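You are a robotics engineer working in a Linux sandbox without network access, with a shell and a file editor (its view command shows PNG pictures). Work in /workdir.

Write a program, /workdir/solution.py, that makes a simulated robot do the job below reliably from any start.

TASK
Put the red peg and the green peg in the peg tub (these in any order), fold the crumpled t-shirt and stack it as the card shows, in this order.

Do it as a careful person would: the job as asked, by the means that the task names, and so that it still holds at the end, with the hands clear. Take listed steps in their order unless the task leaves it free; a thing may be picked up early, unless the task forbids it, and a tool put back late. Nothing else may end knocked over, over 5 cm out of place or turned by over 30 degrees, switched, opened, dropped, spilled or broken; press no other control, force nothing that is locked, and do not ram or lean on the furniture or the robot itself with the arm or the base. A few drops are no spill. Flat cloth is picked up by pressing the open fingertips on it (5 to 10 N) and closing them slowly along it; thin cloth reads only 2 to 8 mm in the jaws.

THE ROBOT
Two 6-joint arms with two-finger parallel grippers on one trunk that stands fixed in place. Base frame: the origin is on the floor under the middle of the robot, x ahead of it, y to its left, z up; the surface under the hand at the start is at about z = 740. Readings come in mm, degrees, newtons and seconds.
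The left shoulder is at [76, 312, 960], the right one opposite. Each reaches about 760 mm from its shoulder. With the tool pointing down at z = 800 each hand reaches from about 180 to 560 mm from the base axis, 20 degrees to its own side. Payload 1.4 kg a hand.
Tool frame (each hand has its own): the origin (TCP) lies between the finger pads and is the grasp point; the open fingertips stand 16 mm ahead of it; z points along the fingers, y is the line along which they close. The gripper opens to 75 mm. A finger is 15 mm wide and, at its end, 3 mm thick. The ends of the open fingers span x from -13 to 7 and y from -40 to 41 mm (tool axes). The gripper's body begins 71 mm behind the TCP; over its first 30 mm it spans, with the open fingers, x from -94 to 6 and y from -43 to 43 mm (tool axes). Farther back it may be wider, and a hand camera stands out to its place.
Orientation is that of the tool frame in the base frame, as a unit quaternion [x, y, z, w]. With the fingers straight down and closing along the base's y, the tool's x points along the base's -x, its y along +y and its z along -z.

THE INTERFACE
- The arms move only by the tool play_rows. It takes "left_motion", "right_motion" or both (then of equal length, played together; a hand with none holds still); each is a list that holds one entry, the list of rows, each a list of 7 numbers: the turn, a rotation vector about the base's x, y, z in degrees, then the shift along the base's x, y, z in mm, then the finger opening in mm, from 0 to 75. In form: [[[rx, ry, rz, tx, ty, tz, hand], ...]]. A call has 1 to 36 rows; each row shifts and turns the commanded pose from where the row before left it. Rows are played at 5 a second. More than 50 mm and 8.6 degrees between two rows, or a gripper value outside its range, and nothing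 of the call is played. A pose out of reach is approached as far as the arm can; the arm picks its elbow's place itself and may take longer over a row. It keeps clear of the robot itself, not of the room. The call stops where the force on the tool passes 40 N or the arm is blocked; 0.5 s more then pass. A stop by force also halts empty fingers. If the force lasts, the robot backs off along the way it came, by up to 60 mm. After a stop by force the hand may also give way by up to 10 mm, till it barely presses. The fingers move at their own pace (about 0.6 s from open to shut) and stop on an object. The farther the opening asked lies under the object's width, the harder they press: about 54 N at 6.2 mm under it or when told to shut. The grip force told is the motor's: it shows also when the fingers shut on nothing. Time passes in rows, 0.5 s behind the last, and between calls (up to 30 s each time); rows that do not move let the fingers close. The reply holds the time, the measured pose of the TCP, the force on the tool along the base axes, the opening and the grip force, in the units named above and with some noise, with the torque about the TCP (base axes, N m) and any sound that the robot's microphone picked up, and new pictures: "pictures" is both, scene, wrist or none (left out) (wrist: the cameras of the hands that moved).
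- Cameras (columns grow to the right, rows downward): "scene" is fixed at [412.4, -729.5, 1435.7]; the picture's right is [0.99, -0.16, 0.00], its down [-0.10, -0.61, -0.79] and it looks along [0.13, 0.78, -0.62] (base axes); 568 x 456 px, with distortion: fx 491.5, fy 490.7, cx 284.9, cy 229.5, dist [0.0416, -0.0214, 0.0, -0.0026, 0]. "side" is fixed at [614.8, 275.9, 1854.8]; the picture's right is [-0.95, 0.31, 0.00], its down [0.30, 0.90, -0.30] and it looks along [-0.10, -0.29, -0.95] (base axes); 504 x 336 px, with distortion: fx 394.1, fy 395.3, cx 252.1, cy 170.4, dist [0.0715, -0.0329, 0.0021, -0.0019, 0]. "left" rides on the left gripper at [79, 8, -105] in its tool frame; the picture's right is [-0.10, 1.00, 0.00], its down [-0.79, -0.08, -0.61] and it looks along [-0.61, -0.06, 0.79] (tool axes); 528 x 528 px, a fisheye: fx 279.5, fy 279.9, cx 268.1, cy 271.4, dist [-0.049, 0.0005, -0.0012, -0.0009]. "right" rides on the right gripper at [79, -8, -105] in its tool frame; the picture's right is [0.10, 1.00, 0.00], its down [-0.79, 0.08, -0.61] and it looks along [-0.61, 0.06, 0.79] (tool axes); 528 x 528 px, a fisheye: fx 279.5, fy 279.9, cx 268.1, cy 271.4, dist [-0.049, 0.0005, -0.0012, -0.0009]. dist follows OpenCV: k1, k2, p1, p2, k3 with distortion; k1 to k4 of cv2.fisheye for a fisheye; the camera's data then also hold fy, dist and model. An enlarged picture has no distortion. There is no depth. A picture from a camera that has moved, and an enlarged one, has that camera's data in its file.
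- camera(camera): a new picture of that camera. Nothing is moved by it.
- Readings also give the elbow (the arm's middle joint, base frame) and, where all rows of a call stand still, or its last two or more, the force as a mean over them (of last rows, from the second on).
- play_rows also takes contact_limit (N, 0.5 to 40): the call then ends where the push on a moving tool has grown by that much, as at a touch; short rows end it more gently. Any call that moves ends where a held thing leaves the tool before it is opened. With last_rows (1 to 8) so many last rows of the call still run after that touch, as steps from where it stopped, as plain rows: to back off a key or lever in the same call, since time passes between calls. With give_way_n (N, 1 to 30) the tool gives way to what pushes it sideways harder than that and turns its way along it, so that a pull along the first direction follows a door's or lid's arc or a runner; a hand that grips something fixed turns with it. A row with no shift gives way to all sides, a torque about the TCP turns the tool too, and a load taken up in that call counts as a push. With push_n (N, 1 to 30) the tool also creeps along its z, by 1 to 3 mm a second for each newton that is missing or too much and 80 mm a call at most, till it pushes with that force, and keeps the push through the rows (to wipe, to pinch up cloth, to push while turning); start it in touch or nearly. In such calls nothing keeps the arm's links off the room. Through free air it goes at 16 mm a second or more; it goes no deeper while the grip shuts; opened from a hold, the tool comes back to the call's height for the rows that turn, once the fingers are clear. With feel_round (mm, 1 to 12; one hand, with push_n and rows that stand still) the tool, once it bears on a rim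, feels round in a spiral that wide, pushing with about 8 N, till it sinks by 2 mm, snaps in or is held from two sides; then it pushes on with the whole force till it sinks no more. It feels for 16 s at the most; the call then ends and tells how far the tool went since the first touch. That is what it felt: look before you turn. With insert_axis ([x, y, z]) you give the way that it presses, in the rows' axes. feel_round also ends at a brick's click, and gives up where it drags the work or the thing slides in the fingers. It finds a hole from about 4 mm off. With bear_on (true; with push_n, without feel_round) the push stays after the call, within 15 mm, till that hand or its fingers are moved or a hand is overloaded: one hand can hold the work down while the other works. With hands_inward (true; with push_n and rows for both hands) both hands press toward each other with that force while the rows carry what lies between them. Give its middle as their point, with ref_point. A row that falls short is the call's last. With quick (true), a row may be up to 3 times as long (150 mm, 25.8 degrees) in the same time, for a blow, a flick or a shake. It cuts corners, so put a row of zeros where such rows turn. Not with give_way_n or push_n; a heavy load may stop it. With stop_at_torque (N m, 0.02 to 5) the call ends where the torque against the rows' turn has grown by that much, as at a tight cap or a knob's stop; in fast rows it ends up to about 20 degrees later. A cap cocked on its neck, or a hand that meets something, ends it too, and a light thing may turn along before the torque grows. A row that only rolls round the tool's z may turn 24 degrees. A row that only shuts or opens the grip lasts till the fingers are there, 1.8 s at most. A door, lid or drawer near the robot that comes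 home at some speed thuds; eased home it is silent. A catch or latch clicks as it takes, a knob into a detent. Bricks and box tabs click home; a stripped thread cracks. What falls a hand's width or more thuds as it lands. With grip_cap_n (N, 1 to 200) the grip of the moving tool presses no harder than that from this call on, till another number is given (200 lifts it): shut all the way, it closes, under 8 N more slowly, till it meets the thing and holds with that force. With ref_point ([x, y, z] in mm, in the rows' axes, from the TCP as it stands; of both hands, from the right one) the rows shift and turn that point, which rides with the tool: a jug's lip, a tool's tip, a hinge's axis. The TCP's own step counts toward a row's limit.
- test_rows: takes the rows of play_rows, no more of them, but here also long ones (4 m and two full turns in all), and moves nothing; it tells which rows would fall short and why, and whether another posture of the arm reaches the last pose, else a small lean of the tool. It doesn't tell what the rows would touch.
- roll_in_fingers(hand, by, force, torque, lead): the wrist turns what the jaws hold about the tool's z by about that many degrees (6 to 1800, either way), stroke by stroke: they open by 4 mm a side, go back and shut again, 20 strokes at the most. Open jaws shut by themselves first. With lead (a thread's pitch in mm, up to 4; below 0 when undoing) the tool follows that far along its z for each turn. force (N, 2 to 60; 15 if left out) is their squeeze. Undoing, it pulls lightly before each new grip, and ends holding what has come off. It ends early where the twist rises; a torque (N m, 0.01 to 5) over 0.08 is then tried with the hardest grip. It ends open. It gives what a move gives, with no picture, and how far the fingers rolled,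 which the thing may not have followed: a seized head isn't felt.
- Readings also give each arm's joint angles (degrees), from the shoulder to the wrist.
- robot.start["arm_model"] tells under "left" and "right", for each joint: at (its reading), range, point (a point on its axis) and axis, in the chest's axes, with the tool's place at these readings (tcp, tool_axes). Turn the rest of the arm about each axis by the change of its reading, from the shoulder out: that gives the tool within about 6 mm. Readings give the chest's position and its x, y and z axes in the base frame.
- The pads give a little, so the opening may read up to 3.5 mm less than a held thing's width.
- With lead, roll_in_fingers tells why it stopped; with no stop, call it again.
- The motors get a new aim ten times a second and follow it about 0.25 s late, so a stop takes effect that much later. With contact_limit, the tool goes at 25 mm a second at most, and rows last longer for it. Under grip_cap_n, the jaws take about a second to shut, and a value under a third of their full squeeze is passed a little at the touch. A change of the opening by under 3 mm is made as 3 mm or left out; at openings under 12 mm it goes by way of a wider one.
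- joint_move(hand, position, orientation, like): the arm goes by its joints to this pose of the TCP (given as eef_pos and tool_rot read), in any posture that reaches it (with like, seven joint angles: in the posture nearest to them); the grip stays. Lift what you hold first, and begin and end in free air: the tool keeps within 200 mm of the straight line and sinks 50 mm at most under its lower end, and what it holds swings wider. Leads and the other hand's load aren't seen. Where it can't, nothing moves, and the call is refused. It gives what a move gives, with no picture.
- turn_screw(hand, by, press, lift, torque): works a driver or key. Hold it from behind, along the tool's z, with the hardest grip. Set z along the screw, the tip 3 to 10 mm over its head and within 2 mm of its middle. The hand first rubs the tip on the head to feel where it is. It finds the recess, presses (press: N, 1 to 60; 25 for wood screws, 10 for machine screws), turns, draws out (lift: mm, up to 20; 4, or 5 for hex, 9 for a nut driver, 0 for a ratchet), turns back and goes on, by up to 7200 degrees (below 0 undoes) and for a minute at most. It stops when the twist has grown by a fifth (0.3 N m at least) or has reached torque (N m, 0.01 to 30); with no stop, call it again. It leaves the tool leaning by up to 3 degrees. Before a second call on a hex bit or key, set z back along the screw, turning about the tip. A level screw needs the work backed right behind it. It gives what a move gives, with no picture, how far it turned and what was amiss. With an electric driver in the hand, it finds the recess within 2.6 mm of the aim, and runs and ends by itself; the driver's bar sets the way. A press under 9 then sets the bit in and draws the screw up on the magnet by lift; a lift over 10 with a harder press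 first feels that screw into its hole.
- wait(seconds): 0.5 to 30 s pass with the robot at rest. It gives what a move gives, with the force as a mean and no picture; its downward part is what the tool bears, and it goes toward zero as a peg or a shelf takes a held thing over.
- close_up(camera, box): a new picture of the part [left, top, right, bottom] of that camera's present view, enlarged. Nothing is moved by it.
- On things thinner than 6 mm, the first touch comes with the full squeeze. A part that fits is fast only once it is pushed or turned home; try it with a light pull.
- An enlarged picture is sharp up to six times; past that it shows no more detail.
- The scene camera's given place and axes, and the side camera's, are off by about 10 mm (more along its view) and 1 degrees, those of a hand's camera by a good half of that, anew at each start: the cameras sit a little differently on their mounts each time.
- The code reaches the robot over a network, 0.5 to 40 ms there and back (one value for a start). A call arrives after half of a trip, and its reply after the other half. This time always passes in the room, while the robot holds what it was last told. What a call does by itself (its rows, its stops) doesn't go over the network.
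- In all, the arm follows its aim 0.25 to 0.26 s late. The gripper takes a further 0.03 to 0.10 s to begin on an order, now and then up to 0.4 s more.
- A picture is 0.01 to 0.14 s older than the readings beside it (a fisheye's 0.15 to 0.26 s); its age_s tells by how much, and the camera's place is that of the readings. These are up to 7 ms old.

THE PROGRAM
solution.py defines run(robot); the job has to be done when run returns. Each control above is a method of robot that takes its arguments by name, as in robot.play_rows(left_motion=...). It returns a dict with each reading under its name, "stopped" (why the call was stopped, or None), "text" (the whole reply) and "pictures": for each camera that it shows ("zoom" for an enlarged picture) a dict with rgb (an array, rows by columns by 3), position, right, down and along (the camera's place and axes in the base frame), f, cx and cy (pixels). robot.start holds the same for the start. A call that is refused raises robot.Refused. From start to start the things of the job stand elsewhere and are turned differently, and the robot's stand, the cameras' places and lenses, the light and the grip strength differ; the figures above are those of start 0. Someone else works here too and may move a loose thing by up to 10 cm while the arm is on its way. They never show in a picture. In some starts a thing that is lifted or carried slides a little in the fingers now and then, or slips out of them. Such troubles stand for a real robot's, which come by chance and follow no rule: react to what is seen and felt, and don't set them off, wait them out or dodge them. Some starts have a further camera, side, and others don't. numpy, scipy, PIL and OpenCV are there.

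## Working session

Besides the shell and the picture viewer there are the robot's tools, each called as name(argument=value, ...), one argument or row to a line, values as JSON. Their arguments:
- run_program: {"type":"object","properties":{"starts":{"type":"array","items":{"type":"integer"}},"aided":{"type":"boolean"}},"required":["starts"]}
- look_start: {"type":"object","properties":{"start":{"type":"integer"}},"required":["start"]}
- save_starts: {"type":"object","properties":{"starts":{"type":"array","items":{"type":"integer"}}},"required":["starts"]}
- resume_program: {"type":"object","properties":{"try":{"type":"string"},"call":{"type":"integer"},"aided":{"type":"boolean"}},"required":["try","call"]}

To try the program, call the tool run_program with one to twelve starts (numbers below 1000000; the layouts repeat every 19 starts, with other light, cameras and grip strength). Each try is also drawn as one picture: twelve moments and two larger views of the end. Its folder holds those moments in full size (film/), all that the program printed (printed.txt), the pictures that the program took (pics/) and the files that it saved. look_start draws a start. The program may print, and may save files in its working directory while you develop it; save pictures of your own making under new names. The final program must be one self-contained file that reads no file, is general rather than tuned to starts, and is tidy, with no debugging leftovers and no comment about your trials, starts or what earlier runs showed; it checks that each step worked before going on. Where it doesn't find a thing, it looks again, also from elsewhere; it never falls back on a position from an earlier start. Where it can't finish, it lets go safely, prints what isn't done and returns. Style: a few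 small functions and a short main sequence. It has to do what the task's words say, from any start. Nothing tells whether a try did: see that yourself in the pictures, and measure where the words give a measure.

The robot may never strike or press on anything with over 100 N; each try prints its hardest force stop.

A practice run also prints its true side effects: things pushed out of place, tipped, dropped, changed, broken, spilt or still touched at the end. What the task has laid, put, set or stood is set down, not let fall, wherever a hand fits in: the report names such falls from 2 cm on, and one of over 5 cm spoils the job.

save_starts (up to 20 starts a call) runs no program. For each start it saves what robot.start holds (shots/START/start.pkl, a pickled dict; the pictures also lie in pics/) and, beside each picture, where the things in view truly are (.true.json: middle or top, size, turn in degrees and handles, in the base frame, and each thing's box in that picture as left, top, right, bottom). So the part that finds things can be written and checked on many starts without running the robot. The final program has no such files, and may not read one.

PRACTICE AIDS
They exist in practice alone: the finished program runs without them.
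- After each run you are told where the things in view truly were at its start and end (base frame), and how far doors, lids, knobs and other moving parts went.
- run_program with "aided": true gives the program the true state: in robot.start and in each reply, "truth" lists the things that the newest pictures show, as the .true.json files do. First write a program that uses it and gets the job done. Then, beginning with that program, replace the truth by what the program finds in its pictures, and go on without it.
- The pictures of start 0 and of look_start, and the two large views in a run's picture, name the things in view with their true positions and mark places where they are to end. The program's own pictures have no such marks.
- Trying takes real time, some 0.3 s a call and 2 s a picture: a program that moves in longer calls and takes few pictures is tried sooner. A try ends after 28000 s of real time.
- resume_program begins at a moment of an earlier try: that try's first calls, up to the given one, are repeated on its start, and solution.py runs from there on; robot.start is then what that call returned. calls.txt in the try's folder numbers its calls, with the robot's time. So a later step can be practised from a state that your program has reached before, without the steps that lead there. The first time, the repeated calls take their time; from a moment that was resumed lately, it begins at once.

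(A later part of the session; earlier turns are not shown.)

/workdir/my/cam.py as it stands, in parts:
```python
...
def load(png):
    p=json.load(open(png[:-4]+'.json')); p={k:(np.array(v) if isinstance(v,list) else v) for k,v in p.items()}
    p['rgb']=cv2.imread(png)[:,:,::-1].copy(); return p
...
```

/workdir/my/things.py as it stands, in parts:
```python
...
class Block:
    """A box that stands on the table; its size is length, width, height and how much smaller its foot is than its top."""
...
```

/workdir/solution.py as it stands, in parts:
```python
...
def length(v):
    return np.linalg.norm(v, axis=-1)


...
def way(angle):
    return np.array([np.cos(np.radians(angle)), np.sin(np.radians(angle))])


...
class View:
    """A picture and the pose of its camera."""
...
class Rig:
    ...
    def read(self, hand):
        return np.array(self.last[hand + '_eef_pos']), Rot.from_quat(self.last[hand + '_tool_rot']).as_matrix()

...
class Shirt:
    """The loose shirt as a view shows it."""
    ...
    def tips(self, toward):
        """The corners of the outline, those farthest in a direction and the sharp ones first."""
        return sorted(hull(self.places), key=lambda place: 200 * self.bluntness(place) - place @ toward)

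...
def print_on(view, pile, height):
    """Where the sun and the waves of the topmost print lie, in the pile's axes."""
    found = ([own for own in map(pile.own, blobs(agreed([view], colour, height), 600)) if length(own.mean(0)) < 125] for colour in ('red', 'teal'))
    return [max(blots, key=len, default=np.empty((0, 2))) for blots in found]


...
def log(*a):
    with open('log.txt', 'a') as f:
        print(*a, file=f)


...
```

```bash
cd /workdir; cat > /tmp/f2.py <<'EOF'
import sys,glob,pickle,os
os.makedirs('/tmp/x_start1',exist_ok=True); os.chdir('/tmp/x_start1')
exec(open('/workdir/solution.py').read())
def view_of(d):
    v=View.__new__(View); vars(v).update(d); return v
def blk(b):
    v=Block.__new__(Block); vars(v).update(b); return v
for f in sorted(glob.glob('/workdir/runs/05[23]_start*/k*_pile.pkl')):
    d=pickle.load(open(f,'rb')); v=view_of(d['view']); p=blk(d['blocks'][0])
    sun,waves=print_on(v,p,52)
    if len(waves) and len(sun): print(f.split('runs/')[1][:16],'span',np.ptp(np.percentile(waves[:,1],(1,99))).round(),'area',len(waves)*4,'sun',len(sun)*4,np.ptp(np.percentile(sun,(1,99),0),axis=0),sun.mean(0),'top',d['truth'] and d['truth']['top_z'])
EOF
python3 /tmp/f2.py; sed -n 1,104p my/things.py
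```

```text
052_start0/k09_p span 124.0 area 3884 sun 1716 [45.4 43.5] [-31.    5.7] top 793.0
052_start0/k13_p span 122.0 area 4096 sun 1952 [47.8 44.5] [ 10. -25.] top 825.0
052_start0/k21_p span 132.0 area 4648 sun 2024 [47.8 46. ] [  7.8 -15.1] top 817.0
052_start0/k29_p span 130.0 area 4600 sun 2012 [46.3 47.7] [  2.8 -11.9] top 816.0
052_start0/k30_p span 130.0 area 4620 sun 2024 [46.3 47.7] [  2.9 -12.2] top 816.0
052_start0/k33_p span 128.0 area 3308 sun 1892 [48.1 42.3] [ -6.2 -11.3] top 819.0
052_start0/k36_p span 132.0 area 2080 sun 1788 [46.  42.4] [-19.1  -8.9] top 826.0
052_start0/k39_p span 44.0 area 652 sun 1712 [45.9 40.2] [-27.2  -7.5] top 833.0
052_start0/k51_p span 66.0 area 884 sun 1084 [30.4 36.5] [-38.9  -1.1] top 844.0
052_start0/k54_p span 68.0 area 1232 sun 1356 [35.8 40.1] [-42.9   1.3] top 847.0
052_start0/k57_p span 136.0 area 2404 sun 1052 [26.6 40.2] [-43.2   3.1] top 842.0
052_start0/k60_p span 132.0 area 2344 sun 1072 [28.8 40.8] [-45.3   3.4] top 848.0
052_start0/k63_p span 128.0 area 2852 sun 880 [26.9 41.3] [-49.6   5.1] top 851.0
052_start12/k09_ span 127.0 area 4284 sun 1684 [44.1 43.4] [-30.4   6.2] top 790.0
052_start12/k13_ span 125.0 area 4156 sun 1888 [46.4 43.9] [ -1.1 -11.1] top 833.0
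052_start12/k21_ span 135.0 area 5188 sun 1928 [46.2 45.7] [-5.7 -3.6] top 811.0
052_start15/k09_ span 129.0 area 4688 sun 1700 [44.5 43.5] [-33.1   3.5] top 794.0
052_start15/k13_ span 127.0 area 4708 sun 1900 [46.  44.1] [ 14.1 -15.4] top 825.0
052_start15/k21_ span 137.0 area 5616 sun 1976 [46.9 46. ] [  5.6 -15.8] top 813.0
052_start15/k29_ span 138.0 area 5528 sun 1980 [46.5 46.3] [ -1.  -19.2] top 812.0
052_start15/k30_ span 138.0 area 5496 sun 1984 [46.4 46.8] [ -1.1 -18.5] top 812.0
052_start15/k33_ span 137.0 area 4800 sun 1872 [45.9 44.4] [ -6.3 -17.8] top 813.0
052_start15/k36_ span 136.0 area 4460 sun 1808 [46.2 42.6] [ -9.3 -16.9] top 814.0
052_start15/k39_ span 137.0 area 3832 sun 1764 [46.2 41.8] [-15.2 -17.7] top 815.0
052_start15/k42_ span 137.0 area 3740 sun 1660 [46.5 39.9] [-19.  -17.2] top 816.0
052_start15/k45_ span 138.0 area 3516 sun 1712 [44.7 41. ] [-21.4 -15.7] top 818.0
052_start15/k48_ span 140.0 area 3476 sun 1668 [44.5 40.6] [-22.9 -15.9] top 818.0
052_start15/k51_ span 140.0 area 3420 sun 1664 [43.7 41.7] [-23.5 -14.6] top 817.0
052_start15/k54_ span 141.0 area 3344 sun 1676 [43.1 42.1] [-24.6 -13.8] top 818.0
052_start15/k57_ span 141.0 area 3228 sun 1676 [44.4 41.6] [-26.8 -13.3] top 819.0
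052_start15/k60_ span 142.0 area 3200 sun 1628 [42.7 40.5] [-31.1 -13.5] top 822.0
052_start15/k63_ span 143.0 area 3248 sun 1548 [38.8 42.2] [-33.5 -10.3] top 822.0
052_start15/k66_ span 144.0 area 3056 sun 1432 [36.8 40.6] [-34.7  -9.5] top 823.0
052_start15/k69_ span 144.0 area 3040 sun 1264 [30.9 42.8] [-36.1  -8. ] top 825.0
052_start15/k72_ span 145.0 area 2956 sun 1208 [29.7 42.8] [-38.1  -6.7] top 827.0
052_start15/k75_ span 144.0 area 3464 sun 1044 [26.1 42.9] [-42.7  -3.6] top 829.0
052_start15/k78_ span 146.0 area 3556 sun 688 [19.  41.8] [-44.   -2.9] top 830.0
052_start3/k22_p span 126.0 area 3820 sun 1612 [43.7 42.3] [-31.6   4.5] top 788.0
052_start3/k26_p span 136.0 area 4504 sun 1952 [48.  45.1] [  9.6 -21.2] top 833.0
052_start3/k34_p span 135.0 area 4904 sun 1908 [47.6 43.6] [  6.6 -17.5] top 812.0
052_start3/k35_p span 135.0 area 4892 sun 1904 [47.6 43.6] [  6.5 -17.5] top 812.0
052_start3/k38_p span 135.0 area 3488 sun 1824 [46.2 43.7] [ -5.2 -15. ] top 816.0
052_start3/k41_p span 136.0 area 2788 sun 1796 [45.5 42.8] [-12.7 -13.1] top 823.0
052_start3/k44_p span 55.0 area 732 sun 1736 [45.4 41.9] [-23.1 -14. ] top 829.0
052_start3/k47_p span 61.0 area 636 sun 1624 [44.6 40.2] [-27.1 -12.8] top 831.0
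052_start3/k50_p span 61.0 area 664 sun 1616 [43.3 42. ] [-32.9 -11.7] top 836.0
052_start3/k53_p span 140.0 area 3180 sun 1584 [41.1 42. ] [-41.  -10.9] top 828.0
052_start3/k56_p span 138.0 area 2952 sun 1060 [27.9 39.4] [-45.3 -11. ] top 832.0
052_start3/k59_p span 140.0 area 3152 sun 888 [22.3 42.3] [-47.  -11.5] top 838.0
052_start3/k62_p span 140.0 area 3624 sun 820 [20.2 43. ] [-52.1 -10.8] top 841.0
052_start3/k71_p span 137.0 area 3028 sun 704 [19.9 41. ] [-57.9  -3.3] top 836.0
052_start3/k74_p span 137.0 area 2548 sun 736 [22.1 38.3] [-61.8   1.9] top 837.0
052_start3/k77_p span 131.0 area 1768 sun 1440 [36.  42.9] [-86.3   0.4] top 832.0
052_start3/k80_p span 128.0 area 2492 sun 1152 [25.8 48.2] [-75.8   1. ] top 828.0
052_start4/k11_p span 126.0 area 4080 sun 1496 [43.8 40.1] [-31.    4.5] top 789.0
052_start4/k15_p span 132.0 area 4788 sun 1692 [43.9 42. ] [ 13.9 -16.9] top 831.0
052_start4/k23_p span 134.0 area 5112 sun 1720 [43.9 44.1] [ 7.3 -3.8] top 816.0
052_start6/k04_p span 128.0 area 4412 sun 1716 [44.2 43.9] [-31.4   2.7] top 784.0
052_start6/k102_ span 120.0 area 1728 sun 1736 [45.8 40.3] [-22.    0.5] top 836.0
052_start6/k17_p span 128.0 area 4412 sun 1716 [44.2 43.9] [-31.8   2.9] top 787.0
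052_start6/k21_p span 135.0 area 5556 sun 2112 [51.5 44.1] [ 33.3 -10.1] top 831.0
052_start6/k29_p span 135.0 area 5408 sun 1996 [49.8 43.9] [25.1  2.2] top 821.0
052_start6/k30_p span 134.0 area 5408 sun 1980 [49.9 43.8] [25.   2.3] top 821.0
052_start6/k33_p span 133.0 area 4732 sun 1964 [50.  43.8] [19.1  0.8] top 823.0
052_start6/k36_p span 134.0 area 4020 sun 1872 [49.8 41.9] [9.8 2.2] top 827.0
052_start6/k39_p span 132.0 area 3668 sun 1812 [48.1 40.4] [6.2 2.3] top 828.0
052_start6/k42_p span 130.0 area 2784 sun 1788 [47.4 40.3] [-0.   1.3] top 830.0
052_start6/k45_p span 132.0 area 2908 sun 1780 [47.3 40.3] [-1.9  3.2] top 831.0
052_start6/k48_p span 132.0 area 2368 sun 1760 [47.8 40.1] [-4.6  3.8] top 832.0
052_start6/k51_p span 130.0 area 2060 sun 1760 [47.9 40. ] [-6.7  3.4] top 833.0
052_start6/k54_p span 60.0 area 1084 sun 1724 [47.3 40. ] [-10.1   3.9] top 833.0
052_start6/k57_p span 130.0 area 1884 sun 1744 [46.1 40.2] [-11.3   3.2] top 834.0
052_start6/k60_p span 60.0 area 1068 sun 1712 [47.8 39.9] [-12.2   3.9] top 834.0
052_start6/k63_p span 56.0 area 1076 sun 1664 [48.1 39.8] [-13.    3.7] top 834.0
052_start6/k66_p span 52.0 area 920 sun 1644 [46.2 39.7] [-17.    4.5] top 836.0
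052_start6/k69_p span 50.0 area 904 sun 1628 [46.3 38.1] [-17.2   4.9] top 835.0
052_start6/k72_p span 51.0 area 928 sun 1692 [47.7 39.9] [-16.8   3.6] top 835.0
052_start6/k84_p span 84.0 area 1196 sun 1784 [46.  41.8] [-20.2   3.1] top 836.0
052_start6/k87_p span 118.0 area 1724 sun 1784 [47.8 40.1] [-21.    3.9] top 836.0
052_start6/k90_p span 116.0 area 1696 sun 1760 [46.3 40.2] [-20.4   2.3] top 836.0
052_start6/k93_p span 116.0 area 1552 sun 1744 [47.3 40.1] [-20.6   2.1] top 836.0
052_start6/k96_p span 116.0 area 1896 sun 1756 [47.1 41.3] [-23.   3.] top 837.0
052_start6/k99_p span 113.0 area 1508 sun 1696 [46.1 40. ] [-22.4   2.3] top 836.0
052_start7/k26_p span 126.0 area 4084 sun 1684 [44.3 43.7] [-32.3   3. ] top 787.0
052_start7/k30_p span 119.0 area 3548 sun 1500 [44.6 37.2] [  3.2 -19.4] top 838.0
052_start7/k38_p span 132.0 area 4996 sun 1880 [46.9 44.1] [-8.1 -3.9] top 813.0
052_start8/k09_p span 126.0 area 3992 sun 1616 [43.3 42.4] [-32.    3.6] top 785.0
052_start8/k13_p span 80.0 area 2080 sun 1880 [47.9 43.4] [ -3.2 -10.3] top 841.0
052_start8/k21_p span 126.0 area 4208 sun 1820 [44.  44.4] [-13.3 -12.7] top 813.0
052_start8/k29_p span 128.0 area 4244 sun 1836 [44.4 45.7] [-20.  -14.1] top 813.0
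052_start8/k30_p span 128.0 area 4228 sun 1840 [45.4 45.7] [-20.3 -13.7] top 813.0
052_start8/k33_p span 130.0 area 3528 sun 1724 [44.4 43.6] [-23.5 -13.3] top 813.0
052_start8/k36_p span 131.0 area 3240 sun 1632 [44.8 41.4] [-28.3 -12.3] top 813.0
052_start8/k39_p span 129.0 area 2904 sun 1584 [44.3 39.7] [-30.7 -11.4] top 814.0
052_start8/k42_p span 129.0 area 2976 sun 1564 [42.8 39.8] [-29.7 -11.2] top 814.0
052_start8/k45_p span 130.0 area 2928 sun 1540 [41.5 39.9] [-31.2  -9.1] top 814.0
052_start8/k48_p span 130.0 area 3004 sun 1420 [38.7 38.4] [-34.2  -9.3] top 814.0
052_start8/k51_p span 131.0 area 3012 sun 1360 [38.4 37.8] [-34.1  -9. ] top 814.0
052_start8/k54_p span 131.0 area 2028 sun 1276 [36.9 37.7] [-34.   -9.2] top 819.0
052_start8/k57_p span 136.0 area 1952 sun 1236 [33.2 39.8] [-35.5  -9.7] top 822.0
052_start8/k60_p span 136.0 area 1952 sun 1248 [33.1 38.5] [-36.6  -8.6] top 823.0
052_start8/k63_p span 135.0 area 2128 sun 980 [25.4 41.6] [-36.4  -9.1] top 822.0
052_start8/k66_p span 135.0 area 2252 sun 872 [23.4 41.4] [-37.4  -9.6] top 822.0
052_start8/k69_p span 138.0 area 2244 sun 756 [21.3 38. ] [-41.   -7.7] top 826.0
052_start8/k72_p span 136.0 area 2292 sun 700 [21.3 38.3] [-43.3  -6.2] top 828.0
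053_start20/k10_ span 128.0 area 4408 sun 1668 [43.8 42.7] [-30.3   4.4] top 786.0
053_start20/k19_ span 128.0 area 4408 sun 1656 [43.6 42.5] [-30.7   4. ] top 787.0
053_start21/k17_ span 125.0 area 3844 sun 1728 [45.3 43.6] [-29.2   4.3] top 786.0
053_start21/k21_ span 101.0 area 2348 sun 2040 [49.2 46.1] [-13.6   8.6] top 831.0
053_start21/k29_ span 125.0 area 3528 sun 1932 [45.5 46.1] [-16.    2.3] top 818.0
053_start21/k30_ span 126.0 area 3556 sun 1936 [45.5 46.3] [-15.9   2.4] top 818.0
053_start24/k19_ span 128.0 area 4368 sun 1692 [43.9 43.6] [-34.2   2.4] top 780.0
053_start24/k23_ span 122.0 area 4012 sun 1656 [45.5 39.9] [  0. -19.] top 834.0
053_start24/k31_ span 130.0 area 4824 sun 1792 [45.3 44. ] [-1.9 -8.1] top 814.0
053_start24/k32_ span 131.0 area 4828 sun 1784 [45.1 43.6] [-2.  -7.7] top 814.0
053_start29/k13_ span 129.0 area 4724 sun 1708 [45.3 44. ] [-32.    3.2] top 815.0
053_start30/k15_ span 128.0 area 4576 sun 1608 [43.2 42.1] [-31.7   5.5] top 787.0
053_start30/k19_ span 128.0 area 5116 sun 1484 [44.3 38.1] [  3.4 -10.5] top 835.0
053_start30/k27_ span 130.0 area 5272 sun 1760 [44.9 43.7] [-5.3 -3.4] top 817.0
053_start30/k28_ span 130.0 area 5272 sun 1744 [44.6 43.2] [-5.3 -4. ] top 817.0
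053_start33/k09_ span 128.0 area 4420 sun 1672 [44.1 42.1] [-31.8   4.1] top 786.0
053_start33/k13_ span 116.0 area 3692 sun 1840 [47.9 41.9] [-5.7 -0.3] top 840.0
053_start33/k21_ span 130.0 area 4780 sun 1868 [46.1 44.6] [-6.5  9.9] top 812.0
053_start33/k22_ span 130.0 area 4772 sun 1860 [46.1 44. ] [-6.4 10. ] top 812.0


# ---------------------------------------------------------------- pegs, tub and pile

class Block:
    """A box that stands on the table; its size is length, width, height and how much smaller its foot is than its top."""

    def __init__(self, centre, facing, size):
        self.centre, self.facing, self.size = np.array(centre, float), facing, np.array(size, float)
        self.axes = np.array([way(facing), way(facing + 90)])

    def place(self, own):
        return self.centre + own @ self.axes

    def own(self, xy):
        """How far places lie ahead of its middle, and to its left."""
        return (xy - self.centre) @ self.axes.T

    def corners(self):
        return np.array([at(self.place((self.size[:2] - less) * (i, j)), height)
                         for i in (-0.5, 0.5) for j in (-0.5, 0.5) for height, less in ((0, self.size[3]), (self.size[2], 0))])

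    def distance(self, xy):
        """How far places lie outside its foot."""
        return (np.abs(self.own(xy)) - self.size[:2] / 2).max(-1)

    def cover(self, view, grid):
        """The cells of the table that it hides from a view."""
        d = self.corners() - view.place
        return grid.fill(hull((view.place + d * (TABLE - view.place[2]) / np.minimum(d[:, 2:], -1))[:, :2]))


def hull(points):
    return cv2.convexHull(np.float32(points))[:, 0].astype(float)


def climb(score, guess, steps):
    """The arguments near a guess at which a score is highest."""
    simplex = guess + np.vstack([np.zeros(len(steps)), np.diag(steps)])
    return optimize.minimize(lambda x: -score(x), guess, method='Nelder-Mead', options={'initial_simplex': simplex, 'xatol': 0.4, 'fatol': np.inf}).x


def evidence(view, grid, colour, height=0.0):
    """For each cell: 1 where it shows the colour, -1 where it shows another, 0 where the view doesn't tell."""
    rgb, seen = view.above(grid, height)
    masks = colours(rgb)
    return seen * np.where(masks[colour], 1, ~masks['grey'] * -1)


def agreed(views, colour, height):
    """The cells of a level plane that show a colour in most of the views that look down on them."""
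    return sum(evidence(view, MAP, colour, height) * ((view.place[2] - TABLE) / length(MAP.points() - view.place)) ** 4 for view in views) > 0.02


def blobs(mask, least):
    """The connected parts of a mask on the map that have at least that area, as places."""
    parts, count = ndimage.label(mask)
    return [MAP.xy(np.argwhere(parts == k)) for k in np.flatnonzero(np.bincount(parts[mask], minlength=1) * MAP.cell ** 2 >= least)]


def fit_block(views, colour, guess):
    """The block near a guess whose outline best matches a colour in the views."""
    grid = Grid(guess.centre - guess.size[0] - 40, guess.centre + guess.size[0] + 40, max(1.0, guess.size[0] / 100))
    views = sorted(views, key=lambda view: -np.abs(evidence(view, grid, colour))[guess.cover(view, grid)].mean() * unit(view.place - at(guess.centre, 0))[2])[:3]
    maps = [evidence(view, grid, colour) for view in views]
    block = lambda x: Block(x[:2], x[2], guess.size)
    return block(climb(lambda x: sum(m[block(x).cover(view, grid)].sum() for view, m in zip(views, maps)), np.r_[guess.centre, guess.facing], (8, 8, 8)))


def spread(places):
    """The heading along which places spread most, and how far they spread along and across it."""
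    sizes, axes = np.linalg.eigh(np.cov(places.T))
    return heading(axes[:, 1]), *np.sqrt(12 * sizes[::-1].clip(1))


def find_peg(views, colour):
    """The peg of a colour: a slim blot that isn't part of a print on yellow cloth."""
    yellow, found = agreed(views, 'yellow', 8), []
    for places in blobs(ndimage.binary_closing(agreed(views, colour, 8), iterations=2), 250):
        facing, long, wide = spread(places)
        inside = MAP.fill(hull(places))
        doubt = abs(np.log(long / 70)) + abs(np.log(wide / 20)) / 2 + 2 * yellow[ndimage.binary_dilation(inside, iterations=5) & ~inside].mean()
        found.append((doubt, facing, *places.mean(0)))
    log('pegs', colour, np.round(found, 2).tolist())  # dev
    return fit_block(views, colour, Block(min(found)[2:], min(found)[1], PEG)) if found and min(found)[0] < 1 else None


def find_tub(views):
    """The tub: the largest blue blot."""
    places = max(blobs(agreed(views, 'blue', 25), 3000), key=len, default=None)
    if places is not None:
        return fit_block(views, 'blue', Block(places.mean(0), spread(places)[0], TUB))


def find_pile(views):
    """The pile, facing the way of its collars: the print's sun stands between its waves and the collar."""
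    suns, waves = (blobs(agreed(views, colour, PILE[2]), 1200) for colour in ('red', 'teal'))
    pairs = [(abs(length(sun.mean(0) - wave.mean(0)) - 55), sun.mean(0), wave.mean(0)) for sun in suns for wave in waves]
    doubt, sun, wave = min(pairs, key=lambda pair: pair[0], default=(99, 0, 0))
    if doubt < 20:
        return fit_block(views, 'cloth', Block(sun + 30 * unit(sun - wave), heading(sun - wave), PILE))


PEG, TUB, PILE = (72, 18, 14, 0), (128, 98, 45, 22), (212, 178, 34, 0)
```

```bash
cd /workdir; cat > /tmp/f3.py <<'EOF'
import sys,glob,pickle,os,re
os.makedirs('/tmp/x_start1',exist_ok=True); os.chdir('/tmp/x_start1')
exec(open('/workdir/solution.py').read())
def view_of(d):
    v=View.__new__(View); vars(v).update(d); return v
def blk(b):
    v=Block.__new__(Block); vars(v).update(b); return v
N=['H1','H2','S1','S2','N']
for d_ in sorted(glob.glob('/workdir/runs/05[23]_start*')):
    last=None
    for l in open(d_+'/log.txt'):
        if l.startswith('did'): last=l.split()[1]
        m=re.match(r'## (\d+) look',l)
        if m and last=='left':
            d=pickle.load(open(d_+'/k%02d_look.pkl'%int(m[1]),'rb')); s=Shirt(view_of(d['view']),[blk(b) for b in d['blocks']])
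            P=np.array(d['truth']['own_corners']+[d['truth']['neck']])[:,:2]
            last=None
            if s.area<2000 or length(P[:2]-s.tips(way(90))[0]).min()>50: continue
            sl=P[2+length(P[:2]-s.tips(way(90))[0]).argmin()]
            print(d_[-11:],m[1],s.shows_print,int(s.area/1000),[int(length(s.tips(way(a))[0]-sl)) for a in (-70,-80,-90,-100,-110,-120)], 'sleeve rel', (sl-s.tips(way(-90))[0]).astype(int))
EOF
python3 /tmp/f3.py
```

```text
053_start21 7 False 54 [2, 2, 2, 2, 2, 2] sleeve rel [2 2]
053_start21 11 True 64 [211, 211, 75, 45, 5, 5] sleeve rel [-69  30]
053_start21 33 True 59 [168, 155, 155, 155, 116, 116] sleeve rel [-51 147]
053_start24 13 False 60 [107, 107, 21, 21, 21, 21] sleeve rel [15 15]
053_start26 5 False 59 [14, 14, 14, 14, 14, 14] sleeve rel [ 8 12]
053_start26 10 False 58 [6, 6, 6, 6, 6, 6] sleeve rel [-1  6]
053_start26 19 True 64 [14, 14, 96, 96, 99, 99] sleeve rel [92 28]
053_start29 7 True 72 [169, 169, 24, 24, 24, 24] sleeve rel [-5 24]
053_start29 20 False 60 [19, 19, 19, 19, 19, 171] sleeve rel [ 0 19]
053_start30 5 False 56 [15, 15, 15, 12, 12, 12] sleeve rel [-13   9]
053_start30 9 True 68 [149, 149, 9, 9, 9, 9] sleeve rel [9 0]
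053_start30 31 True 51 [163, 163, 163, 5, 5, 5] sleeve rel [-163   17]
053_start32 13 True 62 [190, 7, 7, 14, 14, 14] sleeve rel [6 4]
053_start33 30 False 62 [3, 7, 7, 7, 7, 7] sleeve rel [7 0]
053_start33 34 False 81 [203, 203, 203, 25, 27, 27] sleeve rel [-201   32]
053_start35 5 False 74 [10, 8, 8, 126, 126, 126] sleeve rel [-8 -2]
053_start35 9 True 58 [200, 200, 200, 93, 93, 42] sleeve rel [-194   50]
053_start35 13 False 66 [19, 19, 19, 19, 28, 28] sleeve rel [ 3 19]
053_start35 17 True 57 [159, 159, 159, 159, 160, 160] sleeve rel [ 52 151]
053_start36 5 False 55 [19, 19, 19, 19, 19, 19] sleeve rel [ 7 18]
053_start36 9 True 54 [134, 134, 134, 134, 134, 134] sleeve rel [ 47 126]
053_start36 11 False 87 [240, 240, 12, 12, 12, 12] sleeve rel [12 -3]
053_start36 15 False 65 [179, 179, 81, 81, 33, 33] sleeve rel [-56  59]
053_start37 5 False 73 [144, 144, 94, 89, 89, 89] sleeve rel [-17  93]
053_start37 18 True 64 [130, 99, 99, 99, 99, 99] sleeve rel [10 99]
```

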